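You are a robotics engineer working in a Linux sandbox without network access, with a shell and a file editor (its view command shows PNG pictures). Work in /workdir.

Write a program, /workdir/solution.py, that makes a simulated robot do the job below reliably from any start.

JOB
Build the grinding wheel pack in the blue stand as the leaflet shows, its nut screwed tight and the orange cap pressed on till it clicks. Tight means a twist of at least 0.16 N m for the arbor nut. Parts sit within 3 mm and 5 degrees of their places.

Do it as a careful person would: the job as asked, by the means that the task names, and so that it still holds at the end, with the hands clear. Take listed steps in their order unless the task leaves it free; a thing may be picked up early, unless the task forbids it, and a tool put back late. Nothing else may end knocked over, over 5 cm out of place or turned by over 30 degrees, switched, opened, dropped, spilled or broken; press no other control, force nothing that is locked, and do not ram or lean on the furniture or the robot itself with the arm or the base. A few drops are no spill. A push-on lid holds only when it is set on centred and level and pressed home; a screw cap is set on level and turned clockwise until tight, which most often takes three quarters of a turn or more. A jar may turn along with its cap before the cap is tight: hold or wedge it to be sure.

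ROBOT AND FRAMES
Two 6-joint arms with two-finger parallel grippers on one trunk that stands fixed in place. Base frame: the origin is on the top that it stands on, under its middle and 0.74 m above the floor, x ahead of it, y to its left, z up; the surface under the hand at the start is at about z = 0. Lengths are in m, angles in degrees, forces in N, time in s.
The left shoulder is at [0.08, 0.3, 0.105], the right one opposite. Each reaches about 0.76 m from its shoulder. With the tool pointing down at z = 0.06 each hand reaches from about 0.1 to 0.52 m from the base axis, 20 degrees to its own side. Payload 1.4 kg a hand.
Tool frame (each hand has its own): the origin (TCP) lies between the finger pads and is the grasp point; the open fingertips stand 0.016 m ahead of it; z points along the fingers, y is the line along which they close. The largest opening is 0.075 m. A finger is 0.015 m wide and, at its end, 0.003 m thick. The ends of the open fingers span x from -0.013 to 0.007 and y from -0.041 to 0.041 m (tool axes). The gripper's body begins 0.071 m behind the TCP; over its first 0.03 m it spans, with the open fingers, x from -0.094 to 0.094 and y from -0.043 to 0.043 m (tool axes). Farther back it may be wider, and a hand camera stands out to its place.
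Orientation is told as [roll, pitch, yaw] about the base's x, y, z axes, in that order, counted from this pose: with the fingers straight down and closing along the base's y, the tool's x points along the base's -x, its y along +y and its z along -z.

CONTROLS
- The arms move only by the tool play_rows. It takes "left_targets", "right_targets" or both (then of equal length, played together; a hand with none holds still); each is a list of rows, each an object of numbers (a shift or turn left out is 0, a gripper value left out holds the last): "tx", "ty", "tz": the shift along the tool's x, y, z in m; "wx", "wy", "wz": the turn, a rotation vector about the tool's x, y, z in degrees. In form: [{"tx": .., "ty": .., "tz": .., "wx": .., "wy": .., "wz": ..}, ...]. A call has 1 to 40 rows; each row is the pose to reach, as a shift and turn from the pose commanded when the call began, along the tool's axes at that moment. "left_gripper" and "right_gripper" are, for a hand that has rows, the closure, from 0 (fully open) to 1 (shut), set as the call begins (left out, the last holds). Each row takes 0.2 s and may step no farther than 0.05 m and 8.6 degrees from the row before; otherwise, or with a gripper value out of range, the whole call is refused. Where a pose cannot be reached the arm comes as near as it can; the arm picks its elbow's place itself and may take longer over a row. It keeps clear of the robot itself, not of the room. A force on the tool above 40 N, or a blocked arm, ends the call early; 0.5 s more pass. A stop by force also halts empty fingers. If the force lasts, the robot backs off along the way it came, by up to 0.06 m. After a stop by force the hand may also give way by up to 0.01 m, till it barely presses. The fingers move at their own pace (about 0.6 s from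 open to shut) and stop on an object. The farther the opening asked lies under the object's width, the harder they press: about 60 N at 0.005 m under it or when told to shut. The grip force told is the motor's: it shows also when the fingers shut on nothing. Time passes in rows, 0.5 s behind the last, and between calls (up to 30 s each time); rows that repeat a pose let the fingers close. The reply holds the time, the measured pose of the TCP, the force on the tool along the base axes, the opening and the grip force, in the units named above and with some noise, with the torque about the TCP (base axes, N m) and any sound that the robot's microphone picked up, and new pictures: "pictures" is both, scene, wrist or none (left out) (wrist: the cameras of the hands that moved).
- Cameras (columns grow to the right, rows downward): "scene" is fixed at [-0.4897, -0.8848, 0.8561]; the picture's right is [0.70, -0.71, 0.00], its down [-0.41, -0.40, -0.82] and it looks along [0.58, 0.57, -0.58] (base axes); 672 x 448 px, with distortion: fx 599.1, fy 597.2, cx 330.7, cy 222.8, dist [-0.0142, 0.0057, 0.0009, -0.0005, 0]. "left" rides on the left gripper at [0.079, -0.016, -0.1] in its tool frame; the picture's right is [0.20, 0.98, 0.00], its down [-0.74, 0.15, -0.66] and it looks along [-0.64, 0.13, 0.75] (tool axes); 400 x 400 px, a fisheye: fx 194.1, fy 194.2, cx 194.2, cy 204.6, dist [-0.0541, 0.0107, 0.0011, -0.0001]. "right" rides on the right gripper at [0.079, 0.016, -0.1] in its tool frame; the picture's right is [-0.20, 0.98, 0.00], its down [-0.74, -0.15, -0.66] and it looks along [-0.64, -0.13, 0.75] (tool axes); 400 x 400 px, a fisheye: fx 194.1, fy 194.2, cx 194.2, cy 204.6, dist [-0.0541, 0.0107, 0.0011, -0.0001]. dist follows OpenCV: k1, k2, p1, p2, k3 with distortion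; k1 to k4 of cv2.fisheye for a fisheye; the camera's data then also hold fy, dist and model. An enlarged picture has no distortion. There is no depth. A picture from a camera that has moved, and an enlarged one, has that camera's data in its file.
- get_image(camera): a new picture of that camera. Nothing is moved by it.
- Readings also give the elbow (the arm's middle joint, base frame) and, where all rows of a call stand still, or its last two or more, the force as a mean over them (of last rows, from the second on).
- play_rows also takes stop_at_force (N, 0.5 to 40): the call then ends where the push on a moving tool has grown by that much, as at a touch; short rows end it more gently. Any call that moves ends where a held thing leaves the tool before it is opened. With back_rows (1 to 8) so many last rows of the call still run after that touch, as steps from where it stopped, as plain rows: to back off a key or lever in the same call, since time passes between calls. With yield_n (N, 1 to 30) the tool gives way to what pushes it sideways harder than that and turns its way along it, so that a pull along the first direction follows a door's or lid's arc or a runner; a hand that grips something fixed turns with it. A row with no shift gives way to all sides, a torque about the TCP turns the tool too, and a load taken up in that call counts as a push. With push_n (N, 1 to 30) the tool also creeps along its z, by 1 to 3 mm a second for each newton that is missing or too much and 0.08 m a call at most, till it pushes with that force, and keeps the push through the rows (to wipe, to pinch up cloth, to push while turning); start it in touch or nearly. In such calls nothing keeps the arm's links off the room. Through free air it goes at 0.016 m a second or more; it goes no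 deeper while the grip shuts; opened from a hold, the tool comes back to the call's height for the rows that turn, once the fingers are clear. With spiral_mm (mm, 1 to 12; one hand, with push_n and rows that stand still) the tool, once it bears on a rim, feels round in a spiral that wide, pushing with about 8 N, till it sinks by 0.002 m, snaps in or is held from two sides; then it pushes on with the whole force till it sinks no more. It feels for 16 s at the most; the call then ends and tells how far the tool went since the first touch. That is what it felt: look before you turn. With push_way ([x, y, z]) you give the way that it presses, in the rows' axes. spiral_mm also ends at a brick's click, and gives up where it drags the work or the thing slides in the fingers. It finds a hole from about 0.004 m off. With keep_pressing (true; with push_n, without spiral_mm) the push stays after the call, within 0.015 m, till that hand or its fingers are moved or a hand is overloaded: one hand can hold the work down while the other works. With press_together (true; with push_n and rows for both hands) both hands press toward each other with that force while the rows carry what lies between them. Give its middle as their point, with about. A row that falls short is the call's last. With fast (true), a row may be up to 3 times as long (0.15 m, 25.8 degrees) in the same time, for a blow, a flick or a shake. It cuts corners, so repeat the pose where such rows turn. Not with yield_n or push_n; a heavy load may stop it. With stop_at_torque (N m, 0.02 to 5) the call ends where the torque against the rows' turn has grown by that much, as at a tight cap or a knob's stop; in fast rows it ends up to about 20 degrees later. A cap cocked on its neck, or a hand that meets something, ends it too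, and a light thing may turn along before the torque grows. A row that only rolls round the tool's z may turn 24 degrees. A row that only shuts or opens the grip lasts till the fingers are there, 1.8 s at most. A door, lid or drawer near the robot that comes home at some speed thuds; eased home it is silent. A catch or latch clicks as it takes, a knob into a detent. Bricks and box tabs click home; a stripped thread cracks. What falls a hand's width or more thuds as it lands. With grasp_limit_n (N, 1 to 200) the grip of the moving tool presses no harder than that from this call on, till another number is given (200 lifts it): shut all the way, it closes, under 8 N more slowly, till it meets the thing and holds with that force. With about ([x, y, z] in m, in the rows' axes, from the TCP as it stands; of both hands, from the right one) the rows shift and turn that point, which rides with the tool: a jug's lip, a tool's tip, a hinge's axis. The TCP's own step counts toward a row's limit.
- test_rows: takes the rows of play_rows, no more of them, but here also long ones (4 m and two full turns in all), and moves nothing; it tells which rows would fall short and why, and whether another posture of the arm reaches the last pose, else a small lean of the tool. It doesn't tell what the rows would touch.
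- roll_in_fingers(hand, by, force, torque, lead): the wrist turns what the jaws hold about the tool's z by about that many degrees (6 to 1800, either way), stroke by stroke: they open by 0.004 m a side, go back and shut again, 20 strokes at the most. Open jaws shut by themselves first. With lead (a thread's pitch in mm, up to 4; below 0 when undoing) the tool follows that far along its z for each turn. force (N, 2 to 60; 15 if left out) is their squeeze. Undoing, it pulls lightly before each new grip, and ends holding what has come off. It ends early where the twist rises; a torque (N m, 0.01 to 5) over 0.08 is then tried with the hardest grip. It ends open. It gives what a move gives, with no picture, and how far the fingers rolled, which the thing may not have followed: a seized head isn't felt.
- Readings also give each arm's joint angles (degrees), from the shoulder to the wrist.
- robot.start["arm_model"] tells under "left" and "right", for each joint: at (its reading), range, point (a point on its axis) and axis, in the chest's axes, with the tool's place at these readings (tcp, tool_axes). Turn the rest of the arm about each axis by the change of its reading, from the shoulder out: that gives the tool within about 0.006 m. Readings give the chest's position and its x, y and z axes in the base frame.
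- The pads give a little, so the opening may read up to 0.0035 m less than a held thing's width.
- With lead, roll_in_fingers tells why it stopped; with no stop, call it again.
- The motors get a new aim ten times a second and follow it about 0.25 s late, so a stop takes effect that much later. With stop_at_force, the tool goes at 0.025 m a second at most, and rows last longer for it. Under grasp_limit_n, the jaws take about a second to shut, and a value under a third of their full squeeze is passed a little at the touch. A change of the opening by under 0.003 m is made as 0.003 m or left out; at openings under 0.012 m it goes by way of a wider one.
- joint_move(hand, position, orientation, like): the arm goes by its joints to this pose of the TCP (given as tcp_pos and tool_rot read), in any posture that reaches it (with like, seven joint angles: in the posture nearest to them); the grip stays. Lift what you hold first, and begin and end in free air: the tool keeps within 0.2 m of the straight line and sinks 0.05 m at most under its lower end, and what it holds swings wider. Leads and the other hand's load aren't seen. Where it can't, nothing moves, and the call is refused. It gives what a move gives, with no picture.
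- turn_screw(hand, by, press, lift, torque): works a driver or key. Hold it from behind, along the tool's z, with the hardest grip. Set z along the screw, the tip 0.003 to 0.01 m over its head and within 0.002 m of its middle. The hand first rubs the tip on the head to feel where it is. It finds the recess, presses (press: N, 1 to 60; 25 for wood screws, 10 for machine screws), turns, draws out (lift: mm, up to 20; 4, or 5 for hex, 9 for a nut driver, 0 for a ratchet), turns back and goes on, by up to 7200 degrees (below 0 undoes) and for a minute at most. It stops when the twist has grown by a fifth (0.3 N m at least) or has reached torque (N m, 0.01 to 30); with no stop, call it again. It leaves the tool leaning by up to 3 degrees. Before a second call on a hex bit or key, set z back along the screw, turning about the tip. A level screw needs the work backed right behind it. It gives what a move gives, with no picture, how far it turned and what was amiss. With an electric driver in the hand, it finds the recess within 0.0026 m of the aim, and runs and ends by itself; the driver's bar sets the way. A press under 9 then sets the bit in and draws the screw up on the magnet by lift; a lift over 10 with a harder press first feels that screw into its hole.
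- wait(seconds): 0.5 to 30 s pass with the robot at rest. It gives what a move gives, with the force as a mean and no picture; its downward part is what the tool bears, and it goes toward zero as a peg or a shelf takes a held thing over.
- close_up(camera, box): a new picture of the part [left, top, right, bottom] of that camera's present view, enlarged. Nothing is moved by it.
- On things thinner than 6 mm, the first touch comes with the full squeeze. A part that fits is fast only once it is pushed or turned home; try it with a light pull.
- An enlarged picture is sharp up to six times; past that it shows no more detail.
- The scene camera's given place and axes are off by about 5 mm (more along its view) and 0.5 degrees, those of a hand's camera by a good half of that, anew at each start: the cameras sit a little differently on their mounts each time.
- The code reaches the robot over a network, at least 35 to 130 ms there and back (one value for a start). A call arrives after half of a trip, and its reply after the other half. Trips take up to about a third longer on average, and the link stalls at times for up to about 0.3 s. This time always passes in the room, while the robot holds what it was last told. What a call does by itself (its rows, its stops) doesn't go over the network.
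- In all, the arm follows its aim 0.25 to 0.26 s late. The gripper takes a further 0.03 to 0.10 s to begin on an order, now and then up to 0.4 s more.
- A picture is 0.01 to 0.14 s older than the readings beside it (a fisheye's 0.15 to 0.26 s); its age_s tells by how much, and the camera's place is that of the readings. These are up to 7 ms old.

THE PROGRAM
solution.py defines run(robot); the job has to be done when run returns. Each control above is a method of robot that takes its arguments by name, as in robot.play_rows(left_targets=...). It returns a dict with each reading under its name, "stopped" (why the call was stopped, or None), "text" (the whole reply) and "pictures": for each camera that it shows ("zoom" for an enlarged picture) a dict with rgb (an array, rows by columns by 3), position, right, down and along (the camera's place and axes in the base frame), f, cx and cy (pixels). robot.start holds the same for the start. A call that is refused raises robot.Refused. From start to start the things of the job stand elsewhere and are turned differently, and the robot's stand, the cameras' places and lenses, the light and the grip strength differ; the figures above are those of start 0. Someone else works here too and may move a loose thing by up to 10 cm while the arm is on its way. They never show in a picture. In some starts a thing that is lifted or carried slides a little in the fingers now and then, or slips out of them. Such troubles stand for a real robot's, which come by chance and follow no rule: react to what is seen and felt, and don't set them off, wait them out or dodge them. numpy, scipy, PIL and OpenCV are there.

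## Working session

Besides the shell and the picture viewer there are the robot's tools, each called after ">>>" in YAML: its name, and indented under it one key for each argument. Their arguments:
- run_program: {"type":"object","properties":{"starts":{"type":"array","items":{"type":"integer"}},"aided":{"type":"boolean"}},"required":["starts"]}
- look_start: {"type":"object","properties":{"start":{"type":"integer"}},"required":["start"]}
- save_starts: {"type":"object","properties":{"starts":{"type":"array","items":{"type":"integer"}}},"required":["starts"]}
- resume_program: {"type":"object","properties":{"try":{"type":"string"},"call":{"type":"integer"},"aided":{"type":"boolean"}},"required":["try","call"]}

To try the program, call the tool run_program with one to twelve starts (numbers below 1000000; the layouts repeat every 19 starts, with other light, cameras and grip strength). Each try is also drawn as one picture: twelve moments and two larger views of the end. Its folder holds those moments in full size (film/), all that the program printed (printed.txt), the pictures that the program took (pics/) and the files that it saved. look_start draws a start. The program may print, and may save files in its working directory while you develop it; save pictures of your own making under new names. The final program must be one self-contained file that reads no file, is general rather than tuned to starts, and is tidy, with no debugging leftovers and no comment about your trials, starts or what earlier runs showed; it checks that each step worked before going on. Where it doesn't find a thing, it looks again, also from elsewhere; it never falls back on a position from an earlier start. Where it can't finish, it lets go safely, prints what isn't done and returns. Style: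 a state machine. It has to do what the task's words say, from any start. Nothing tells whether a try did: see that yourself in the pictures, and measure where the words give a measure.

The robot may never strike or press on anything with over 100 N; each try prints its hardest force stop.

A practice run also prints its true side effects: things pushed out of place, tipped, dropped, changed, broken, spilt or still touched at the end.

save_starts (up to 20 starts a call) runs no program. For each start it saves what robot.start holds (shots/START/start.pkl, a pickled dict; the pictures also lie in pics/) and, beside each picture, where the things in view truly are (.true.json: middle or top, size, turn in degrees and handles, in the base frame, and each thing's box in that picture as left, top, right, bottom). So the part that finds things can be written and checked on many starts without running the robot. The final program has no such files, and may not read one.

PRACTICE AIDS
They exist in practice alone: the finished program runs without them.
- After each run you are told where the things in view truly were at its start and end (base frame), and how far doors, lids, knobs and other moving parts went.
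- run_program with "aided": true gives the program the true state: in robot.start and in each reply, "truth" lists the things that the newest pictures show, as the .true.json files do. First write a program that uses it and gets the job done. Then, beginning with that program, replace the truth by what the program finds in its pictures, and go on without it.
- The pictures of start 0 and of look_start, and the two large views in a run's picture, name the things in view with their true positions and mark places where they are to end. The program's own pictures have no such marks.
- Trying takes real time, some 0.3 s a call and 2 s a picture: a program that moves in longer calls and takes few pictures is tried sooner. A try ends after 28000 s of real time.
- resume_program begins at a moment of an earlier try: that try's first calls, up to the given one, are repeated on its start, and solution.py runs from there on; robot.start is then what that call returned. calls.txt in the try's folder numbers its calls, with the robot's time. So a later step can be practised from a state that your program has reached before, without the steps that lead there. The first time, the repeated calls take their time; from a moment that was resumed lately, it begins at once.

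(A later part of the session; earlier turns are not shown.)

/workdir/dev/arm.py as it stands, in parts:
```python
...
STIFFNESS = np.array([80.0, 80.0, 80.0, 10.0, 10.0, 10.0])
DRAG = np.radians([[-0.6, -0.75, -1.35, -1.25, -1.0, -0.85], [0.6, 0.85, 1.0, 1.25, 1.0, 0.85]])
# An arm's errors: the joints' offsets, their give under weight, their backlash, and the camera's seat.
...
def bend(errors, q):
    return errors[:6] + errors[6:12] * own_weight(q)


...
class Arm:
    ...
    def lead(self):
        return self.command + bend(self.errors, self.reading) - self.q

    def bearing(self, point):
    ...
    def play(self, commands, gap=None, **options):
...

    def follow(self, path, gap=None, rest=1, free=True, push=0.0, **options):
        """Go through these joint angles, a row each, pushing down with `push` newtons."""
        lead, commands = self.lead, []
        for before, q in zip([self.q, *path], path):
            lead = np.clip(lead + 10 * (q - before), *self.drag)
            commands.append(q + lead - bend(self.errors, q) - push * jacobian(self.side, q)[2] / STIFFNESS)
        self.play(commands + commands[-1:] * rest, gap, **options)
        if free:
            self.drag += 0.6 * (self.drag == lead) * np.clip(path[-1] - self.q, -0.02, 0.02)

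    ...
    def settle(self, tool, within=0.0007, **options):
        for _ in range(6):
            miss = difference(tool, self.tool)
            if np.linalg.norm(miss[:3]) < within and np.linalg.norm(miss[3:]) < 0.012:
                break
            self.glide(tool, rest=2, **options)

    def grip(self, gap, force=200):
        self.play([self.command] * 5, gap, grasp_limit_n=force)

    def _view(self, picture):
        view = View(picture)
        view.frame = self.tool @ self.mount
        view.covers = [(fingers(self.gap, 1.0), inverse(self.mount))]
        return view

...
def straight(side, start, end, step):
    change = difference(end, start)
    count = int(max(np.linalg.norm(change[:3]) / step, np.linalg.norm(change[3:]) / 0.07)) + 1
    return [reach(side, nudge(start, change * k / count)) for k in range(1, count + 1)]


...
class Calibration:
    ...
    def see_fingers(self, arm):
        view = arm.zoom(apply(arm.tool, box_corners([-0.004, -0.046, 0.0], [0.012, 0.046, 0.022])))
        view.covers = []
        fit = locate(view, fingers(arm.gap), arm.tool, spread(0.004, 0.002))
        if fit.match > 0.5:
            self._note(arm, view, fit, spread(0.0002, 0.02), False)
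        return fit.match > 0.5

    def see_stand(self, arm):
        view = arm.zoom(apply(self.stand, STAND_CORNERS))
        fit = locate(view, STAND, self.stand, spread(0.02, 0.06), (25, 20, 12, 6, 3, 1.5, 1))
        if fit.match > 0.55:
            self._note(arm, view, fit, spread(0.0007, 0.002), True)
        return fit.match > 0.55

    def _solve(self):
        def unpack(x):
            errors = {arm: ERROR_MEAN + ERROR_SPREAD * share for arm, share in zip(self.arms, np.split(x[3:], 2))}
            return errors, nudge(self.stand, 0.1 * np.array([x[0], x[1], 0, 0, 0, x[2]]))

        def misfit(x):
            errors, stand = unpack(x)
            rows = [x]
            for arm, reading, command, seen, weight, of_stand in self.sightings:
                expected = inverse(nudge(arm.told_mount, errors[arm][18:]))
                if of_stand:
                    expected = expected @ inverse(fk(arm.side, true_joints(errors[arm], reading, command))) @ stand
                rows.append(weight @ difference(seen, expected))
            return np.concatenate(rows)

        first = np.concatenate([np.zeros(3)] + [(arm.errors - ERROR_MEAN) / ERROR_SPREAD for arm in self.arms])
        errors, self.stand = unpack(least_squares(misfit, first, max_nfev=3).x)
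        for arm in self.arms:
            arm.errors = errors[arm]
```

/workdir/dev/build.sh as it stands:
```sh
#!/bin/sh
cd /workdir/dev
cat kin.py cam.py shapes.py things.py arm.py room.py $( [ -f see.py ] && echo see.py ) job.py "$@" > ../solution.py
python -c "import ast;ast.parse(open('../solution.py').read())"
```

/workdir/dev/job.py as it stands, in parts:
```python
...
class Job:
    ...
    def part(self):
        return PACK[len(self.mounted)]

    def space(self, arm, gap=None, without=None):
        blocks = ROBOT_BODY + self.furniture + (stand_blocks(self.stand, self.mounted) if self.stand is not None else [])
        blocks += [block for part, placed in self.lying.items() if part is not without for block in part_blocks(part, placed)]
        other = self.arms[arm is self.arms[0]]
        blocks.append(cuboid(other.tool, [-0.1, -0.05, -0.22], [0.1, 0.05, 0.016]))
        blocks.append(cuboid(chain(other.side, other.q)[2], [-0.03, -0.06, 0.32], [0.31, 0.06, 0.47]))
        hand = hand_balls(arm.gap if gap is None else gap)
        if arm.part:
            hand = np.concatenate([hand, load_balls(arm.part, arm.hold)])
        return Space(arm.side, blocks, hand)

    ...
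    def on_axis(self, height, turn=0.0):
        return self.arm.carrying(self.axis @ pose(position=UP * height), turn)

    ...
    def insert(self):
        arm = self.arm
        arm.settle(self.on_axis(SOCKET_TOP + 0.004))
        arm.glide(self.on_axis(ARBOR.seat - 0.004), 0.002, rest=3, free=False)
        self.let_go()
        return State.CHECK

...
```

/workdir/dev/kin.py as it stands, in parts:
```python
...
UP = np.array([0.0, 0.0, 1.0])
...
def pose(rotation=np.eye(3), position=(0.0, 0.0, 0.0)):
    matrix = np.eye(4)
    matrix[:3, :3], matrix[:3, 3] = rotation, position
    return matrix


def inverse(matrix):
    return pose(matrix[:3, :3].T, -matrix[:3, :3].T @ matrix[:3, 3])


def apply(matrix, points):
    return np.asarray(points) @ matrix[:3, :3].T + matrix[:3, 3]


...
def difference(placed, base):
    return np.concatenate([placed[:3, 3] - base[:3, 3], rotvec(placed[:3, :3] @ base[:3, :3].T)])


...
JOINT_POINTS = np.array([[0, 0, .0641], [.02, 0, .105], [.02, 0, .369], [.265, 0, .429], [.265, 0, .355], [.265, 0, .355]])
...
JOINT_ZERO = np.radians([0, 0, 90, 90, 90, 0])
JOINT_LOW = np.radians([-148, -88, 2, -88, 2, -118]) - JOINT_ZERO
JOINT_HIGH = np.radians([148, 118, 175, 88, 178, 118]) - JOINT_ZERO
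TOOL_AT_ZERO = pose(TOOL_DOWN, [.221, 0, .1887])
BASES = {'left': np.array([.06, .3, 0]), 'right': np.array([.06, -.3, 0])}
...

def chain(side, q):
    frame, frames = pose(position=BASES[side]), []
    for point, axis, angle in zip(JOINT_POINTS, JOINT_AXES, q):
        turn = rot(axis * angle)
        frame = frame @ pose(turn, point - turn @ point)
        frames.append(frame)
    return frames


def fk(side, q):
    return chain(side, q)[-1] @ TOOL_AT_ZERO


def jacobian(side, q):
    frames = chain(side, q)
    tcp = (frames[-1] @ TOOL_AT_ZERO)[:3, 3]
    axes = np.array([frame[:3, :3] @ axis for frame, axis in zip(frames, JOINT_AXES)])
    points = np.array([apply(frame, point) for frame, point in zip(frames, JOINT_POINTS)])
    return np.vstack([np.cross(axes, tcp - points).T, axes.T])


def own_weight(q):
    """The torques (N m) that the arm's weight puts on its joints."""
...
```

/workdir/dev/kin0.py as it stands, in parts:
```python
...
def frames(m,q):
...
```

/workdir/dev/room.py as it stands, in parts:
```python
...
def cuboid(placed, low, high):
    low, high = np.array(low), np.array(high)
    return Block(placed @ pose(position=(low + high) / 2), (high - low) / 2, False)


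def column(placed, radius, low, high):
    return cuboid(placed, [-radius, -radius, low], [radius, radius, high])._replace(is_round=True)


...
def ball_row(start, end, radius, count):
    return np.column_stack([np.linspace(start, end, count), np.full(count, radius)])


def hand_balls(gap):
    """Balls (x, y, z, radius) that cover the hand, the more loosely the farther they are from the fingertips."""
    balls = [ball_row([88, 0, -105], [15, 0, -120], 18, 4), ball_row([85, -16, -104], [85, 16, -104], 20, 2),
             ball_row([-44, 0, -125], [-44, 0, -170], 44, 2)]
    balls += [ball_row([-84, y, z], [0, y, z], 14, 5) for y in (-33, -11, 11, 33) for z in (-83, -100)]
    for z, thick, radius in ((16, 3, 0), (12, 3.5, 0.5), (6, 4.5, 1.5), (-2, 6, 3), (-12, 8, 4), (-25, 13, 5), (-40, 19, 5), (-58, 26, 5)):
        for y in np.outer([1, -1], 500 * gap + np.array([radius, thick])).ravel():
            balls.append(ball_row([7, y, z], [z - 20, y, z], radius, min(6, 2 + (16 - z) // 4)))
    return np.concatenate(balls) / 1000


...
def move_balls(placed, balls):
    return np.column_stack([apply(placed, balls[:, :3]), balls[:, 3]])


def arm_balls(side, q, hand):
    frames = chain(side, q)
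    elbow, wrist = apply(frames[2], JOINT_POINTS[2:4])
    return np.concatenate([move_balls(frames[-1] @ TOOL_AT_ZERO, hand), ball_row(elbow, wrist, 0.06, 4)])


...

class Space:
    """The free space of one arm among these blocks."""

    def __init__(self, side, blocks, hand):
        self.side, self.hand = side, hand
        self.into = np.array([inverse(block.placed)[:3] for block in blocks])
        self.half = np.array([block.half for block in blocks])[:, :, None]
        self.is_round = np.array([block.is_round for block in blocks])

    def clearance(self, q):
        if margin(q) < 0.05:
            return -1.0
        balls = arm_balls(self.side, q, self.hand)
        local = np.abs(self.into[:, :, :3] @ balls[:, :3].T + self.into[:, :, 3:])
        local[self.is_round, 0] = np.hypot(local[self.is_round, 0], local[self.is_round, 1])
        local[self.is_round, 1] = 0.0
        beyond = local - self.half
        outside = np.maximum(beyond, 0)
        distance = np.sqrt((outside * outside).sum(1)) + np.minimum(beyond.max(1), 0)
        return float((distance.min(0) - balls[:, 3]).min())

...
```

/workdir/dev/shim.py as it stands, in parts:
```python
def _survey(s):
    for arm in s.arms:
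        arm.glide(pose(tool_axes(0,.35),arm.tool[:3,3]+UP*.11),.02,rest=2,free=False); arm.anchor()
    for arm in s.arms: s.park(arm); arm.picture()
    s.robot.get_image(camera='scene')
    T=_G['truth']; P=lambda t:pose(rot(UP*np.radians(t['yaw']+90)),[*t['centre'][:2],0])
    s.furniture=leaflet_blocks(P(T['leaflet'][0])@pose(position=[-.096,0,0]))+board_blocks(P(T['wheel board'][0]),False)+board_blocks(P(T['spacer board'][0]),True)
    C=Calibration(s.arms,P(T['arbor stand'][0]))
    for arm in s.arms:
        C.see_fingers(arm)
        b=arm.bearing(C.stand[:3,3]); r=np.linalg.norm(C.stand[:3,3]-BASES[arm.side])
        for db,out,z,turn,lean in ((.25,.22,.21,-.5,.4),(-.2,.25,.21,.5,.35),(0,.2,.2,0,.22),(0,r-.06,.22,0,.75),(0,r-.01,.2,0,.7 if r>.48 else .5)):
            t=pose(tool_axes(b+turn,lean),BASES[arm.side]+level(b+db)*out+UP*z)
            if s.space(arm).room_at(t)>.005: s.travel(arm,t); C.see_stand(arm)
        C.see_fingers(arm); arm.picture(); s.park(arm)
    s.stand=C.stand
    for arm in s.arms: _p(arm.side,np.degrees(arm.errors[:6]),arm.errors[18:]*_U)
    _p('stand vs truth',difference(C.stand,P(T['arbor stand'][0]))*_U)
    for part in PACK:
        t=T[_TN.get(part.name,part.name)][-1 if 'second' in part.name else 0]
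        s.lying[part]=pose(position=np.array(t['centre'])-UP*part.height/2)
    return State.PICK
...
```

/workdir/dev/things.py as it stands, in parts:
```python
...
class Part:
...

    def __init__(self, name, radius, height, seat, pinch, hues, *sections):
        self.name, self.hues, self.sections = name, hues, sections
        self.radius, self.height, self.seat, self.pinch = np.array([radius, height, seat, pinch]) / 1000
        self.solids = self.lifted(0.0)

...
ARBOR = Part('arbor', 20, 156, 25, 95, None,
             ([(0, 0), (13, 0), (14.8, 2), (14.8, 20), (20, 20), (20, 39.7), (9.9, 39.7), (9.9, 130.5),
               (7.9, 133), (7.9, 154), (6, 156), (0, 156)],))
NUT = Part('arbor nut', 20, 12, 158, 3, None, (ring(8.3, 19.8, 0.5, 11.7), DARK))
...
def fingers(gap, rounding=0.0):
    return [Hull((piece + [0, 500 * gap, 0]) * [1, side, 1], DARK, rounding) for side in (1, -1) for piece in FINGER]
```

```bash
cd /workdir; cat runs/008*/log.txt | cut -c1-230 | tail -90; ls runs/008*; cat dev/t17.py dev/t15.py dev/util.py fits.py mont.py; cat shots/3/pics/000_scene.true.json | head -50
```

```text
[1 2s]     move l 6 miss [ 3.1 -0.4 -2.1 -0.2  0.3  0. ] lead [-0.7 -1.6 -0.8  1.3 -1.2 -0.8] F [ 0.9  1.4 -2.5] T [-0.05, -0.09, -0.1] z 219.4
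[3 5s]     move r 6 miss [ 3.5  1.6 -0.7  0.1 -0.4  0.2] lead [ 0.4 -1.1 -1.2 -0.7  1.1  0.8] F [-0.7 -1.1 -3.2] T [0.09, 0.05, 0.08] z 227.4
[5 8s]     move l 6 miss [-1.8  0.9  0.2  0.1  0.3  0.2] lead [ 0.4 -0.7  1.1 -1.6  1.2  0.7] F [ 2.9 -1.   4.8] T [-0.01, 0.15, 0.12] z 250.2
[7 10s]     move r 6 miss [-1.2 -0.3 -0.3 -0.   0.  -0.1] lead [-0.5 -0.5  0.8 -1.3 -1.  -0.8] F [2.8 0.6 4.6] T [-0.03, 0.12, -0.11] z 249.7
[10 10s]   fit#0 other m 0.74 at [272.3 377.8 249.4] tilt 151.5 moved [-1.9 -1.9 -0.8  0.1  0.  -0. ] 
[11 16s]     move l 18 miss [-0.1 -0.3 -0.8  0.4  0.2  0. ] lead [-0.3  0.6  1.1  1.2  1.5  1.1] F [-0.1  1.   1.6] T [0.01, -0.16, 0.07] z 209.2
[12 16s]   fit#1 stand m 0.88 at [261.9 132.9  -4.2] tilt 1.2 moved [-4.1  0.9 -4.2 -0.4  1.1  2.8] 
[13 19s]     move l 12 miss [ 0.5 -0.2  1.2 -0.6 -0.1 -0.3] lead [-0.7  1.1 -1.4 -1.1 -1.4 -1.3] F [-1.4  4.8 -4. ] T [0.07, 0.13, -0.1] z 211.2
[14 19s]   fit#2 stand m 0.93 at [268.3 128.9   1.1] tilt 1.8 moved [ 1.6 -5.6  1.1 -1.3 -1.3  0.6] 
[15 22s]     move l 6 miss [-0.4 -0.6 -2.2  0.   0.6 -0.2] lead [ 0.4 -1.   0.8  1.3  0.9  0.8] F [ 1.5 -3.9  3.2] T [-0.05, -0.14, 0.1] z 197.8
[16 22s]   fit#3 stand m 0.86 at [262.1 133.9  -0.3] tilt 0.4 moved [ 0.2 -0.3 -0.3 -0.3 -0.1 -0.1] 
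[17 25s]     move l 6 miss [-1.2  3.8  1.7 -0.1 -0.2  0.8] lead [ 0.  -0.2  1.  -1.9 -0.9 -0.8] F [ 0.7 -0.5  3.5] T [0.08, 0.12, -0.07] z 221.7
[18 25s]   fit#4 stand m 0.89 at [263.1 134.1   1. ] tilt 0.3 moved [ 1.6  0.1  1.  -0.3  0.1  0.4] 
[19 27s]     move l 3 miss [ 0.3 -2.3  0.6 -0.2 -0.1 -0.2] lead [-0.3  0.7 -1.1  1.4  1.   0.9] F [-1.9  1.6 -4.8] T [-0.08, -0.11, 0.09] z 200.6
[20 27s]   fit#5 stand m 0.95 at [260.9 133.2   0.1] tilt 0.3 moved [-0.3 -1.2  0.1 -0.3  0.2 -0.1] 
[21 27s]   fit#6 other m 0.74 at [258.3 136.7 200.7] tilt 151.2 moved [-0.2  0.2  0.2  0.2 -0.2 -0. ] 
[23 31s]     move l 12 miss [ 2.   0.4 -1.6  0.3  0.6  0.1] lead [ 0.7 -1.1 -1.1  1.4  0.8 -0.8] F [ 1.1 -0.8 -3.8] T [0.1, -0.07, 0.01] z 248.4
[24 31s]   fit#7 other m 0.64 at [ 284.3 -383.3  247.9] tilt 151.4 moved [ 9.4 -4.2 -1.8 -0.1  0.   0. ] 
[25 35s]     move r 13 miss [-0.7  0.9  0.6  0.   0.2  0.1] lead [0.5 0.6 1.2 1.2 1.2 0.8] F [ 1.1 -0.3  2.5] T [0.07, 0.1, 0.07] z 210.6
[26 35s]   fit#8 stand m 0.89 at [272.9 103.8 -11. ] tilt 2.2 moved [ 11.7 -30.6 -11.   -2.1   0.7  -1.7] 
[27 38s]     move r 12 miss [ 0.4 -0.9  0.7  0.1 -0.4 -0. ] lead [-0.5  1.1 -1.5  1.3 -1.2 -0.7] F [-4.  -1.8 -4.8] T [-0.02, -0.11, -0.04] z 210.7
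[28 38s]   fit#9 stand m 0.86 at [263.2 131.5  -3. ] tilt 1.2 moved [ 0.7 -3.3 -3.   0.6  1.1  0.6] 
[29 41s]     move r 6 miss [-0.5 -0.2 -1.5 -0.3  0.4  0.1] lead [ 0.7 -0.8  0.9  1.2  1.4  1. ] F [3.1 2.9 3.8] T [0.1, 0.04, 0.09] z 198.5
[30 41s]   fit#10 stand m 0.89 at [262.4 130.1   0.6] tilt 0.4 moved [ 0.6 -2.1  0.6  0.   0.4  0.5] 
[31 44s]     move r 8 miss [-9.1  3.3  0.   0.6  0.8 -0.3] lead [-0.7  1.3 -2.  -0.9  0.9 -0.9] F [-2.8 -4.7 -3.8] T [-0.06, 0.13, -0.02] z 220.0
[32 44s]   fit#11 stand m 0.93 at [259.4 132.9  -3.8] tilt 0.7 moved [-3.3  0.5 -3.8  0.2  0.7  0.1] 
[33 46s]     move r 3 miss [ 0.8  0.9  1.3  0.3 -0.3 -0. ] lead [-0.5  1.1 -1.6  1.4 -1.3 -0.7] F [-4.5 -7.3 -6.4] T [0.08, -0.1, -0.1] z 201.3
[34 46s]   fit#12 stand m 0.92 at [262.5 130.7   0.3] tilt 0.3 moved [-0.5 -1.3  0.3  0.1  0.3  0.3] 
[35 46s]   fit#13 other m 0.74 at [253.1 122.8 204.4] tilt 150.9 moved [-4.7 -3.6  3.1 -0.1 -0.2  0.1] 
[37 53s]     move r 22 miss [-0.5  0.9 -0.6  0.1  0.1  0.3] lead [-0.6 -0.7  0.8  1.3 -1.1 -0.6] F [3.4 0.3 4.5] T [-0.1, -0.08, -0.03] z 249.4
[37 53s] left [ 0.7  0.1 -0.8  0.8  0.6  2.6] [-2.6  0.8  0.5 -0.2  0.   0. ]
[37 53s] right [ 1.4  0.1 -0.8 -2.4 -0.2 -2.1] [ 5.1  0.3 -2.8  0.5  0.4  0. ]
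[37 53s] stand vs truth [-1.9  2.4  0.   0.   0.   1.5]
[37 53s] == pick arbor
[37 53s]   grasp right turn 0 lean 30 lift 0 True
[38 56s]     move r 8 miss [-1.2  0.3 -1.1  0.5  0.7  0.5] lead [ 0.3  0.9  0.9 -1.5  1.1  0.7] F [ 0.3 -0.9  2.9] T [0.04, 0.14, 0.09] z 206.2
[39 56s]   fit#14 arbor m 0.60 at [ 369.7 -188.3    5.5] tilt 0.4 moved [ 6.7  6.7 -3.5 -0.2 -0.3  0. ] | vs truth [ 6.3  7.  -3.5] tilt 0
[39 56s]   grasp right turn 0 lean 30 lift 0 True
[40 57s]     move r 1 miss [-1.6 -3.1 -3.8 -0.2  1.1 -0. ] lead [ 0.8  0.7 -0.8 -1.9  1.5  0.9] F [-3.4 -2.5 -2.9] T [0.03, 0.11, 0.1] z 200.0
[41 60s]     move r 10 miss [ 1.6  0.8 -3.2 -0.4  0.2 -0.1] lead [ 0.3 -1.   0.9 -1.3  0.9  0.6] F [5.5 0.2 2.8] T [-0.02, 0.15, 0.04] z 118.6
[42 60s]   fit#15 arbor m 0.52 at [ 369.6 -187.9    5.2] tilt 0.5 moved [-0.1  0.4 -0.3 -0.2  0.  -0. ] | vs truth [ 6.2  7.6 -3.8] tilt 0
[43 61s]     move r 1 miss [ 0.4  1.5 -1.2 -0.2  0.3  0.2] lead [ 0.1 -1.2  1.2 -1.5 -0.9  0.1] F [5.2 0.6 2.6] T [-0.12, 0.1, -0.01] z 116.3
[44 62s]     move r 1 miss [ 0.5  1.  -1.3 -0.2  0.3 -0. ] lead [-0.8 -1.2  1.1 -1.5 -1.3 -0.6] F [4.3 2.5 2.9] T [-0.08, 0.08, -0.07] z 116.2
[45 64s]     move r 1 miss [ 0.5  0.9 -1.3 -0.2  0.3 -0.1] lead [-0.7 -1.2  1.1 -1.5 -1.3 -0.8] F [4.  2.6 2.1] T [-0.09, 0.11, -0.05] z 116.2
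[46 65s]     move r 1 miss [ 0.4  0.7 -1.4 -0.2  0.3 -0.1] lead [-0.7 -1.1  1.1 -1.5 -1.3 -0.8] F [4.1 2.5 2.1] T [-0.07, 0.05, -0.14] z 116.1
[47 66s]     move r 1 miss [ 0.3  0.8 -1.5 -0.2  0.3 -0.1] lead [-0.7 -1.1  1.  -1.5 -1.3 -0.8] F [3.6 2.3 2.3] T [-0.07, 0.06, -0.09] z 116.0
[48 67s]     move r 1 miss [ 0.3  0.6 -1.6 -0.2  0.3 -0.1] lead [-0.7 -1.1  1.  -1.5 -1.3 -0.8] F [3.8 2.8 2.2] T [-0.1, 0.09, -0.1] z 115.9
[49 69s]     grip (0.0,) gap 19.2 58.1
[50 71s]     move r 6 miss [-10.7  -4.4  -9.5  -1.    3.   -0. ] lead [-0.1  0.  -2.7 -0.7 -1.  -0.6] F [-5.6 -0.9 -9.1] T [-0.02, -0.09, -0.1] z 153.1
[51 71s]   fit#16 arbor m 0.64 at [ 350.5 -194.5   42.2] tilt 4.8 moved [-2.4 -0.8 -0.2 -0.9  1.8 -0. ] | vs truth [ 7.3  6.4 -3.1] tilt 3
[51 71s] == align arbor
[52 75s]     move r 13 miss [ -8.   -7.4 -14.7  -3.1   2.    0.6] lead [ 0.1  0.2 -3.  -0.4 -0.6 -0.7] F [-4.6 -8.1 -9.7] T [0.07, -0.05, -0.07] z 159.2
[53 76s]     move r 2 miss [ -4.6  -6.4 -11.8  -2.7   1.8   0.2] lead [-0.6 -1.7  0.7 -3.4  1.5 -0.7] F [2.5 6.9 3.8] T [-0.12, 0.21, -0.02] z 156.1
[54 78s]     move r 2 miss [ -1.6  -4.8 -10.8  -2.3   1.2   0.1] lead [-0.4 -2.3 -1.7 -3.6  1.5 -0.6] F [-0.8 -0.3 -5.6] T [-0.12, 0.14, -0.03] z 157.1
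[55 79s]     move r 2 miss [-1.5 -2.5 -9.4 -1.9  0.7  0.1] lead [ 0.1 -2.9 -2.2 -3.8  1.2  0.6] F [-0.3 -1.8 -7.4] T [-0.1, 0.13, 0.11] z 158.5
[56 81s]     move r 2 miss [ 0.6 -1.7 -8.2 -1.3  0.5 -0.1] lead [-0.4 -3.3 -2.4 -3.7 -0.7  0.8] F [-0.8 -0.  -7.8] T [-0.14, 0.03, 0.02] z 159.7
[57 82s]     move r 2 miss [ 0.3  1.1 -4.6 -0.5  0.3 -0. ] lead [ 0.1 -3.7 -2.1 -3.6 -0.8  0.7] F [ 0.8  0.6 -7.3] T [-0.22, -0.02, 0.02] z 163.3
[58 83s]     move r 1 miss [ 0.3  0.7 -3.  -0.3  0.2 -0.1] lead [ 0.1 -3.8 -0.3 -3.6 -0.  -0.2] F [ 5.5 10.4  0.4] T [-0.13, 0.05, 0.0] z 164.9
[59 83s]   fit#17 stand m 0.76 at [262.1 135.6   0.9] tilt 0.4 moved [-2.   1.3  0.9  0.4  0.3  0.1] 
[60 83s]   fit#18 arbor m 0.70 at [264.1 134.3  54.1] tilt 0.2 moved [ 0.1 -0.2  0.1  0.1 -0.2 -0. ] | vs truth [-1.9  3.6  1.1] tilt 1
[60 83s] == insert arbor
[61 85s]     move r 1 miss [-0.7 -3.1 -4.  -0.9  0.3 -0. ] lead [-0.4 -3.7  0.3 -4.  -0.9 -0.6] F [ 4.4 10.5  0.1] T [-0.18, 0.04, -0.05] z 156.6
[62 86s]     move r 1 miss [-0.3 -1.1 -2.3 -0.4  0.2 -0. ] lead [ 0.  -3.8 -2.5 -3.9 -0.9  0.3] F [ 0.6  1.6 -7.2] T [-0.16, 0.01, -0.07] z 158.3
[63 87s]     move r 1 miss [ 0.4  1.9  3.3  0.5 -0.2  0. ] lead [ 0.1 -3.8 -1.8 -3.9 -0.9  0.3] F [-0.6 -1.  -8.4] T [-0.11, 0.01, -0.04] z 163.9
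[64 88s]     move r 1 miss [ 0.2 -1.8 -3.1 -0.5  0.2 -0.1] lead [-0.3 -3.7 -0.1 -3.4 -0.8 -0.1] F [ 4.5  9.6 -0.3] T [-0.15, 0.0, -0.07] z 157.5
[65 89s]     move r 1 miss [-0.8 -0.2 -0.8 -0.1  0.  -0. ] lead [-0.  -3.5 -2.3 -2.5 -1.   0.5] F [-0.1 -0.7 -8.2] T [-0.07, -0.08, 0.02] z 159.8
[66 91s]     move r 1 miss [ 0.7 -0.7 -0.7 -0.1 -0.  -0.2] lead [-0.4 -3.  -2.3 -1.9 -1.  -0.3] F [-1.1 -1.1 -8.3] T [-0.01, -0.08, -0.02] z 159.9
[67 95s]     move r 14 miss [-0.1  0.2  4.3  0.2 -0.3  0.2] lead [-0.  -3.5  0.7 -4.3 -1.1 -0.4] F [4.5 9.2 0.6] T [-0.2, 0.09, -0.06] z 136.9
[68 96s]     grip (0.05,) gap 50.2 0.1
[68 96s] == check arbor
[69 99s]     move r 6 miss [ 2.2  2.4 14.   2.2 -1.2 -0. ] lead [-0.3  1.  -0.7  1.   0.6  0.8] F [-5.1 -9.3 -7.8] T [0.11, -0.05, 0.03] z 229.6
[69 99s] == pick first red spacer
[69 99s]   grasp right turn 0 lean 36 lift 0 True
[70 103s]     move r 14 miss [11.5 10.5 21.5  3.9 -4.7  0.1] lead [-0.6 -1.2  1.1 -1.3  1.1  0.8] F [1.7 3.  2.4] T [-0.05, 0.11, 0.09] z 81.6
[71 103s]   fit#19 first red spacer m 0.90 at [ 242.6 -135.9    4.8] tilt 0.3 moved [ 1.6  4.1 -3.2  0.1 -0.3 -0. ] | vs truth [ 4.5  4.  -3.2] tilt 0
[71 103s]   grasp right turn 0 lean 36 lift 0.002 True
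[72 104s]     move r 2 miss [ 3.5  0.9  1.7  0.2 -0.6 -0.6] lead [ 0.2  0.6  0.9  1.4 -0.2  0.6] F [ 0.8 -0.6  2.5] T [0.07, -0.1, 0.08] z 60.5
[73 106s]     move r 4 miss [ 5.3  4.4  4.8  1.4 -1.3 -0.5] lead [ 0.1  0.9  1.  -1.7 -1.2 -1. ] F [-0.  -0.6  3.5] T [-0.1, 0.04, -0.08] z 34.7
[74 106s]   fit#20 first red spacer m 0.88 at [ 240.4 -135.6    5.8] tilt 0.2 moved [-2.1  0.4  1.   0.1  0.1  0. ] | vs truth [ 2.4  4.4 -2.2] tilt 0
[75 107s]    TEXT play_rows ["right hand out of reach, approached as far as the arm can: row 2 (row 2: the arm would meet the robot's body; short by 0.007 m and 1.0 degrees)"]
[76 108s] !! SETBACK a pose was out of reach
calls.txt
film
film.png
fits.pkl
log.txt
pics
printed.txt
solution.py
from util import *
import re
D=[]
for f in ('009_start3','010_start6'):
  log=pickle.load(open(f'../runs/{f}/log.pkl','rb'))
  for n,(q1,lean,turn,z,P,t) in enumerate(log):
    m=re.search(r'\(row (\d+): ([^;]*); short by ([\d.]+) m and ([\d.]+)',t)
    if not m or int(m[1])<6 or 'body' not in m[2] or float(m[3])>.0085: continue
    T=pose(position=level(q1)*float(m[3]))@P[int(m[1])-1]; q=ik('right',T)
    if q is None: continue
    D.append(dict(T=T,q=q,gap=.045 if f[1]=='1' and n>=len(log)-105 else .075,key=(round(np.degrees(q1)),round(np.degrees(lean)),round(np.degrees(turn)),z)))
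def sd(p,c,r,top):
    a=np.hypot(*(p[:,:2]-c[:2]).T)-r; b=p[:,2]-top
    return np.hypot(np.maximum(a,0),np.maximum(b,0))+np.minimum(np.maximum(a,b),0)
for d in D:
    d['h']=move_balls(d['T'],hand_balls(d['gap'])[6:]); F=chain('right',d['q']); d['u']=apply(F[1],JOINT_POINTS[1:3])
def clear(x,full=False):
    out=[]
    for d in D:
        b=np.concatenate([move_balls(d['T'],np.concatenate([[x[:4]],ball_row(x[:3],[.01,0,-.12],x[4],4)[1:]])),d['h']]); p=b[:,:3]
        u=d['u']; t=np.clip((p-u[0])@(u[1]-u[0])/.264**2,0,1)
        c=np.array([sd(p,BASES['right'],x[5],x[6]),sd(p,BASES['right']+.02*level(d['q'][0]),x[7],x[8])+np.maximum(0,x[12]-p[:,2]),np.linalg.norm(p-u[0]-t[:,None]*(u[1]-u[0]),axis=1)-x[9],sd(p,np.array([x[10],0]),x[11],1)])-b[:,3]
        out.append((c.min(),*np.unravel_index(c.argmin(),c.shape)) if full else c.min())
    return np.array(out)
x0=np.array([.085,.016,-.104,.02,.015,.06,.06,.045,.14,.04,0.02,.06,.06])
x=least_squares(lambda x:np.r_[clear(x),(x-x0)*.1],x0,loss='soft_l1',f_scale=.003).x
np.set_printoptions(precision=0); print(x*1000); c=clear(x,True); print(len(D),np.percentile(c[:,0]*1000,[0,5,25,50,75,95,100]))
for d,cc in zip(D,c):
    if abs(cc[0])>.008: print(d['key'],d['gap'],d['T'][:3,3]*1000,cc*[1000,1,1])
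print(np.bincount(c[:,1].astype(int)))
from util import *
import time
def truth(s):
    T={}
    for f in glob.glob(f'../shots/{s}/pics/*.true.json'):
        d=json.load(open(f))
        for t in (d if isinstance(d,list) else d['things']): T[(t['name'],tuple(t['centre']))]=t
    return list(T.values())
if __name__=='__main__':
  for s in range(19):
    T=truth(s); g=lambda n:[t for t in T if t['name']==n][0]
    P=lambda t:pose(rot(UP*np.radians(t['yaw']+90)),[*t['centre'][:2],0])
    S=P(g('arbor stand')); out=f"{s} {S[:2,3]}"
    for side in ('left','right'):
        sp=Space(side,ROBOT_BODY+leaflet_blocks(P(g('leaflet'))@pose(position=[-.096,0,0])),hand_balls(.04))
        h=np.arctan2(*(S[:3,3]-BASES[side])[1::-1])
        ok=[l for l in range(0,56,2) if sp.room_at(pose(position=S[:3,3]+UP*.193)@grasp_pose(PACK[1],h,np.radians(l)))>0]
        out+=f" {side} r {np.linalg.norm(S[:3,3]-BASES[side]):.2f} {ok[:1]+ok[-1:]}"
    print(out)
  q=ik('left',pose(tool_axes(0,.5),[.3,.3,.2])); t=time.time(); sp=Space('left',ROBOT_BODY*9,hand_balls(.04))
  for i in range(100): sp.clearance(q)
  print((time.time()-t)/100,len(sp.hand))
import sys, pickle, json, glob, os
_d=os.path.dirname(os.path.abspath(__file__))
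for f in ('kin.py','cam.py','shapes.py','things.py','arm.py','room.py'): exec(compile(open(_d+'/'+f).read(),f,'exec'))
np.set_printoptions(precision=2, suppress=True, linewidth=200)
from PIL import Image
def load(f):
    p=json.load(open(f.replace('.png','.json'))); p['rgb']=np.asarray(Image.open(f).convert('RGB')); return View(p)
def draw(view,bodies,placed,k=2,gamma=.7,img=None,normals=False):
    if img is None: img=cv2.resize((255*(view.rgb/255)**gamma).astype('uint8'),None,fx=k,fy=k,interpolation=cv2.INTER_CUBIC)
    _,at,n,_,o=contour(view,bodies,placed)
    for a,nn,oo in zip(at,n,o):
        p=((a+.5)*k-.5)
        cv2.circle(img,tuple(int(v*16) for v in p),12,(255,0,255) if oo else (0,255,255),-1,cv2.LINE_AA,4)
        if normals and oo: cv2.line(img,tuple(int(v) for v in p),tuple(int(v) for v in p+8*nn),(255,255,0))
    return img
def sheet(ims,cols,out='/tmp/a.png'):
    h=max(i.shape[0] for i in ims); w=max(i.shape[1] for i in ims); rows=(len(ims)+cols-1)//cols
    W=np.zeros((h*rows,w*cols,3),'uint8')
    for i,im in enumerate(ims): W[i//cols*h:i//cols*h+im.shape[0],i%cols*w:i%cols*w+im.shape[1]]=im
    Image.fromarray(W).save(out)
import sys,pickle,cv2,numpy as np,glob
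d=sorted(glob.glob(f'/workdir/runs/{sys.argv[1]}'))[-1]; I,F=pickle.load(open(d+'/fits.pkl','rb'))
idx=[]
for a in sys.argv[2:]:
    if '-' in a: x,y=a.split('-'); idx+=range(int(x),min(int(y)+1,len(I)))
    else: idx.append(int(a))
n=len(idx); cols=min(n,4) if n<=12 else 6 if n<=30 else 8; s=400 if n<=12 else 300 if n<=30 else 230
W=np.zeros((s*((n+cols-1)//cols),s*cols,3),'uint8')
for k,i in enumerate(idx): W[k//cols*s:k//cols*s+s,k%cols*s:k%cols*s+s]=cv2.resize(cv2.imdecode(I[i],1),(s,s),interpolation=cv2.INTER_AREA)
cv2.imwrite('/tmp/a.png',W); print(d,len(I))
import sys
from PIL import Image
out=sys.argv[1]; cols=int(sys.argv[2]); sc=float(sys.argv[3]); fs=sys.argv[4:]
ims=[Image.open(f).convert('RGB') for f in fs]
ims=[im.resize((int(im.width*sc),int(im.height*sc)),Image.LANCZOS) for im in ims]
w=max(i.width for i in ims); h=max(i.height for i in ims)
rows=(len(ims)+cols-1)//cols
W=Image.new('RGB',(w*cols,h*rows))
for i,im in enumerate(ims): W.paste(im,((i%cols)*w,(i//cols)*h))
W.save(out)
{"time_s": 0.0, "things": [{"name": "arbor stand", "centre": [0.266, 0.132, 0.023], "size": [0.14, 0.14, 0.045], "yaw": -90.0, "tilt": 0, "foot_top_z": [0.0, 0.045], "box": [275, 178, 381, 261]}, {"name": "grinding arbor", "centre": [0.363, -0.195, 0.087], "size": [0.04, 0.04, 0.156], "yaw": -90.0, "tilt": 0, "foot_top_z": [0.009, 0.165], "box": [498, 223, 529, 290]}, {"name": "red spacer", "centre": [0.241, -0.14, 0.013], "size": [0.032, 0.032, 0.01], "yaw": 16.0, "tilt": 0, "foot_top_z": [0.008, 0.018], "box": [427, 301, 448, 321]}, {"name": "gold flat wheel", "centre": [0.254, 0.256, 0.013], "size": [0.058, 0.058, 0.01], "yaw": 78.0, "tilt": 0, "foot_top_z": [0.008, 0.018], "box": [264, 175, 294, 199]}, {"name": "blue spacer", "centre": [0.404, 0.06, 0.008], "size": [0.032, 0.032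, 0.015], "yaw": -7.0, "tilt": 0, "foot_top_z": [0.0, 0.015], "box": [397, 191, 414, 208]}, {"name": "green bevel wheel", "centre": [0.363, 0.455, 0.014], "size": [0.056, 0.056, 0.012], "yaw": -90.0, "tilt": 0, "foot_top_z": [0.008, 0.02], "box": [242, 109, 268, 127]}, {"name": "red spacer", "centre": [0.415, -0.121, 0.01], "size": [0.032, 0.032, 0.01], "yaw": 169.0, "tilt": 22, "foot_top_z": [-0.001, 0.022], "box": [479, 238, 498, 253]}, {"name": "purple cup wheel", "centre": [0.171, 0.345, 0.009], "size": [0.058, 0.058, 0.017], "yaw": -14.0, "tilt": 0, "foot_top_z": [0.0, 0.017], "box": [208, 174, 232, 199]}, {"name": "yellow spacer", "centre": [0.454, -0.186, 0.011], "size": [0.032, 0.032, 0.022], "yaw": 42.0, "tilt": 0, "foot_top_z": [0.0, 0.022]}, {"name": "brass washer", "centre": [0.4, 0.379, 0.012], "size": [0.038, 0.038, 0.008], "yaw": -17.0, "tilt": 0, "foot_top_z": [0.008, 0.016], "box": [282, 119, 299, 132]}, {"name": "arbor nut", "centre": [0.457, 0.463, 0.006], "size": [0.04, 0.04, 0.012], "yaw": 55.0, "tilt": 0, "foot_top_z": [0.0, 0.012], "box": [275, 93, 294, 108]}, {"name": "thread cap", "centre": [0.071, -0.126, 0.008], "size": [0.026, 0.026, 0.015], "yaw": 157.0, "tilt": 0, "foot_top_z": [0.0, 0.015], "box": [350, 366, 368, 387]}, {"name": "wheel board", "centre": [0.32, 0.37, 0.007], "size": [0.26, 0.175, 0.013], "yaw": -90.0, "tilt": 0, "foot_top_z": [0.0, 0.013], "box": [211, 103, 339, 201]}, {"name": "spacer board", "centre": [0.32, -0.11, 0.015], "size": [0.26, 0.175, 0.029], "yaw": -90.0, "tilt": 0, "foot_top_z": [0.0, 0.029], "box": [361, 210, 513, 355]}, {"name": "leaflet", "centre": [0.578, 0.103, 0.133], "size": [0.42, 0.193, 0.265], "yaw": -96.0, "tilt": 0, "foot_top_z": [0.0, 0.265], "box": [343, -7, 584, 228]}, {"name": "duster", "centre":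 [0.286, 0.642, 0.023], "corners": [[0.387, 0.584, 0.002], [0.342, 0.713, 0.015], [0.211, 0.709, 0.017], [0.238, 0.546, 0.024]], "top_z": 0.062, "own_corners": [[0.331, 0.68, 0.001], [0.387, 0.584, 0.002], [0.283, 0.656, 0.058], [0.262, 0.745, 0.001]], "lies_open": 0.23, "box": [131, 67, 228, 124]}]}
```

View /workdir/start0/pics/000_scene.png

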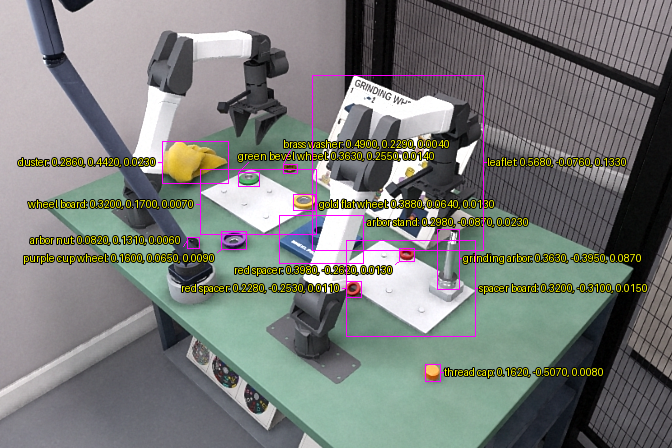

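```bash
cd /workdir/dev; python - <<'E'
import re
s=open('kin.py').read()
s=s.replace("[-148, -88, 2,","[-148, -53, 2,")
a=s.index("SIGNS ="); b=s.index("def chain")
open('kinx.py','w').write(s[a:b])
s=s[:a]+"\n\n"+s[b:]
open('kin.py','w').write(s)

s=open('arm.py').read()
s=s.replace("DRAG = np.radians([[-0.6, -0.75, -1.35, -1.25, -1.0, -0.85], [0.6, 0.85, 1.0, 1.25, 1.0, 0.85]])",
"DRAG = np.radians([[-0.55, -0.5, -1.35, -1.3, -1.15, -0.85], [0.55, 0.65, 1.0, 1.3, 1.15, 0.85]])\nDRAG_GROWTH = np.array([0.0, 0.11, 0.0, 0.0, 0.0, 0.0])")
s=s.replace("""        return self.command + bend(self.errors, self.reading) - self.q
""","""        return self.command + bend(self.errors, self.reading) - self.q - self.strain(self.q)

    def strain(self, q, push=0.0, twist=0.0):
        \"\"\"How far the command has to lead to bear the held part, push it down and twist it about the vertical.\"\"\"
        if self.part is None:
            return -push * jacobian(self.side, q)[2] / STIFFNESS
        force = UP * (self.part.weight - push)
        torque = np.cross(fk(self.side, q)[:3, :3] @ self.hold[:3, 3], force) + UP * twist
        return np.concatenate([force, torque]) @ jacobian(self.side, q) / STIFFNESS
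""")
a=s.index("    def follow("); b=s.index("    def grip(")
s=s[:a]+'''    def follow(self, path, gap=None, rest=1, free=True, insist=False, push=0.0, **options):
        """Go through these joint angles, a row each. A move through free air also teaches the joints' drag."""
        start, lead, commands = self.q, self.lead, []
        held_back = lead * insist
        before_last = [start, *path][-2]
        path = [*path[:-1], *(before_last + share * (path[-1] - before_last) for share in (0.6, 0.9, 1.0))]
        for before, q in zip([start, *path], path):
            drag = self.drag * (1 + DRAG_GROWTH * np.abs(own_weight(q)))
            lead = np.clip(lead + 10 * (q - before), np.minimum(drag[0], held_back), np.maximum(drag[1], held_back))
            commands.append(q + lead - bend(self.errors, q) + self.strain(q, push))
        self.play(commands + commands[-1:] * rest, gap, **options)
        if free:
            sliding = lead / drag >= 1
            self.drag = DRAG * np.clip(self.drag / DRAG * (1 + 0.5 * sliding * (self.lead / drag - 1)), 0.5, 1.6)

    def glide(self, tool, step=0.008, **options):
        self.follow(straight(self.side, self.tool, tool, step), **options)

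    def settle(self, tool, within=0.001, **options):
        for _ in range(6):
            miss = difference(tool, self.tool)
            if np.linalg.norm(miss[:3]) < within and np.linalg.norm(miss[3:]) < 0.015:
                break
            self.glide(tool, insist=True, **options)

'''+s[b:]
open('arm.py','w').write(s)

s=open('things.py').read()
s=s.replace("def __init__(self, name, radius, height, seat, pinch, hues, *sections):\n        self.name, self.hues, self.sections = name, hues, sections",
"def __init__(self, name, radius, height, seat, pinch, hues, *sections, weight=0.3):\n        self.name, self.hues, self.sections, self.weight = name, hues, sections, weight")
s=s.replace("(6, 156), (0, 156)],))","(6, 156), (0, 156)],), weight=4.7)")
open('things.py','w').write(s)

s=open('room.py').read()
s=s.replace('''def hand_balls(gap):''','''def hand_balls(side, gap):''')
s=s.replace('''    balls = [ball_row([88, 0, -105], [15, 0, -120], 18, 4), ball_row([85, -16, -104], [85, 16, -104], 20, 2),
             ball_row([-44, 0, -125], [-44, 0, -170], 44, 2)]''','''    balls = [ball_row([85, 20 if side == 'right' else -20, -112], [10, 0, -120], 21, 4),
             ball_row([-44, 0, -125], [-44, 0, -170], 44, 2)]''')
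a=s.index("def arm_balls("); b=s.index("class Space")
s=s[:a]+'''SURROUNDINGS = [cuboid(np.eye(4), [-1, -2, -1], [2, 2, 0]), column(np.eye(4), 0.06, 0, 0.12),
                column(pose(position=[-0.02, 0, 0]), 0.05, 0, 0.8)]
SURROUNDINGS += [column(pose(position=base), 0.048, 0, 0.12) for base in BASES.values()]


'''+s[b:]
s=s.replace('''        balls = arm_balls(self.side, q, self.hand)
''','''        frames = chain(self.side, q)
        hand = move_balls(frames[-1] @ TOOL_AT_ZERO, self.hand)
        shoulder, (elbow, wrist) = apply(frames[1], JOINT_POINTS[1]), apply(frames[2], JOINT_POINTS[2:4])
        upper, away = elbow - shoulder, hand[:, :3] - shoulder
        away -= np.outer(np.clip(away @ upper / (upper @ upper), 0, 1), upper)
        off_own_arm = (np.linalg.norm(away, axis=1) - hand[:, 3]).min() - 0.055
        balls = np.concatenate([hand, ball_row(elbow, wrist, 0.06, 4)])
''').replace("return float((distance.min(0) - balls[:, 3]).min())","return float(min(off_own_arm, (distance.min(0) - balls[:, 3]).min()))")
open('room.py','w').write(s)
s=open('job.py').read()
s=s.replace("ROBOT_BODY","SURROUNDINGS").replace("hand_balls(arm.gap","hand_balls(arm.side, arm.gap").replace(", rest=2","")
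s=s.replace("""        arm.glide(self.on_axis(ARBOR.seat - 0.004), 0.002, rest=3, free=False)
""","""        arm.glide(self.on_axis(ARBOR.seat), 0.002, free=False)
        arm.glide(self.on_axis(ARBOR.seat - 0.002), free=False, push=ARBOR.weight)
""")
open('job.py','w').write(s)
s=open('arm.py').read()
s=s.replace("""        view.covers = [(fingers(self.gap, 1.0), inverse(self.mount))]
""","""        view.covers = [(fingers(self.gap, 1.0), inverse(self.mount))]
""")
s=s.replace("least_squares(misfit, first, max_nfev=3)","least_squares(misfit, first, loss='soft_l1', f_scale=2.5, max_nfev=6)")
open('arm.py','w').write(s)
s=open('shim.py').read()
s=s.replace("        C.see_fingers(arm)\n        b=","        b=").replace("C.see_stand(arm)\n        C.see_fingers(arm); ","(C.see_fingers(arm) if db else 0); C.see_stand(arm)\n        ")
open('shim.py','w').write(s)
E
sed -i "s/'arm.py','room.py')/'arm.py','room.py','kinx.py')/" util.py
./build.sh debug.py shim.py
```

```text
(no output)
```

>>> run_program:
  starts: [3]
  aided: true

```text
start 3: the program ran to its end; ended at 137 s after 83 calls; force stops 0; side effects: none; picture: runs/011_start3/film.png
truly, at the start (base frame, m): arbor stand middle [0.266, 0.132, 0.023], turned -90.0 degrees; grinding arbor middle [0.363, -0.195, 0.087], turned -90.0 degrees; red spacer middle [0.241, -0.14, 0.013], turned 16.0 degrees; gold flat wheel middle [0.254, 0.256, 0.013], turned 78.0 degrees; blue spacer middle [0.404, 0.06, 0.008], turned -7.0 degrees; green bevel wheel middle [0.363, 0.455, 0.014], turned -90.0 degrees; red spacer middle [0.415, -0.121, 0.01], turned 169.0 degrees; purple cup wheel middle [0.171, 0.345, 0.009], turned -14.0 degrees; yellow spacer middle [0.454, -0.186, 0.011], turned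 42.0 degrees; brass washer middle [0.4, 0.379, 0.012], turned -17.0 degrees; arbor nut middle [0.457, 0.463, 0.006], turned 55.0 degrees; thread cap middle [0.071, -0.126, 0.008], turned 157.0 degrees; wheel board middle [0.32, 0.37, 0.007], turned -90.0 degrees; spacer board middle [0.32, -0.11, 0.015], turned -90.0 degrees; leaflet middle [0.578, 0.103, 0.133], turned -96.0 degrees; duster middle [0.286, 0.642, 0.023], its own corners [[0.331, 0.68, 0.001], [0.387, 0.584, 0.002], [0.283, 0.656, 0.058], [0.262, 0.745, 0.001]], 23% lying open
truly, at the end (base frame, m): arbor stand middle [0.266, 0.132, 0.023], turned -90.0 degrees; grinding arbor middle [0.266, 0.132, 0.103], turned -41.0 degrees; red spacer middle [0.266, 0.132, 0.07], turned 41.0 degrees; gold flat wheel middle [0.254, 0.256, 0.013], turned 78.0 degrees; blue spacer middle [0.404, 0.06, 0.008], turned -7.0 degrees; green bevel wheel middle [0.363, 0.455, 0.014], turned -90.0 degrees; red spacer middle [0.415, -0.121, 0.01], turned 170.0 degrees; purple cup wheel middle [0.171, 0.345, 0.009], turned -14.0 degrees; yellow spacer middle [0.454, -0.186, 0.011], turned 42.0 degrees; brass washer middle [0.4, 0.379, 0.012], turned -17.0 degrees; arbor nut middle [0.457, 0.463, 0.006], turned 55.0 degrees; thread cap middle [0.071, -0.126, 0.008], turned 157.0 degrees; wheel board middle [0.32, 0.37, 0.007], turned -90.0 degrees; spacer board middle [0.32, -0.11, 0.015], turned -90.0 degrees; leaflet middle [0.578, 0.103, 0.133], turned -96.0 degrees; duster middle [0.286, 0.642, 0.023], its own corners [[0.331, 0.68, 0.001], [0.387, 0.584, 0.002], [0.283, 0.656, 0.058], [0.262, 0.745, 0.001]], 23% lying open
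setback 83 pick gold flat wheel : there is no free way

    state = getattr(job, state.name.lower())()
  File "solution.py", line 1035, in g
    try: return f(s,*a,**k)
                ~^^^^^^^^^^
  File "solution.py", line 897, in pick
    self.travel(arm, approach(part, placed, placed @ grasp_pose(part, *grasp[1:4])), open_gap(part))
    ~~~~~~~~~~~^^^^^^^^^^^^^^^^^^^^^^^^^^^^^^^^^^^^^^^^^^^^^^^^^^^^^^^^^^^^^^^^^^^^^^^^^^^^^^^^^^^^^
  File "solution.py", line 829, in travel
    arm.follow(self.space(arm, gap).route(arm.q, reach(arm.side, tool)), gap)
               ~~~~~~~~~~~~~~~~~~~~~~~~~~^^^^^^^^^^^^^^^^^^^^^^^^^^^^^^
  File "solution.py", line 766, in route
    raise Setback('there is no free way')
<run_path>.Setback: there is no free way

calls 83 cpu 7
```

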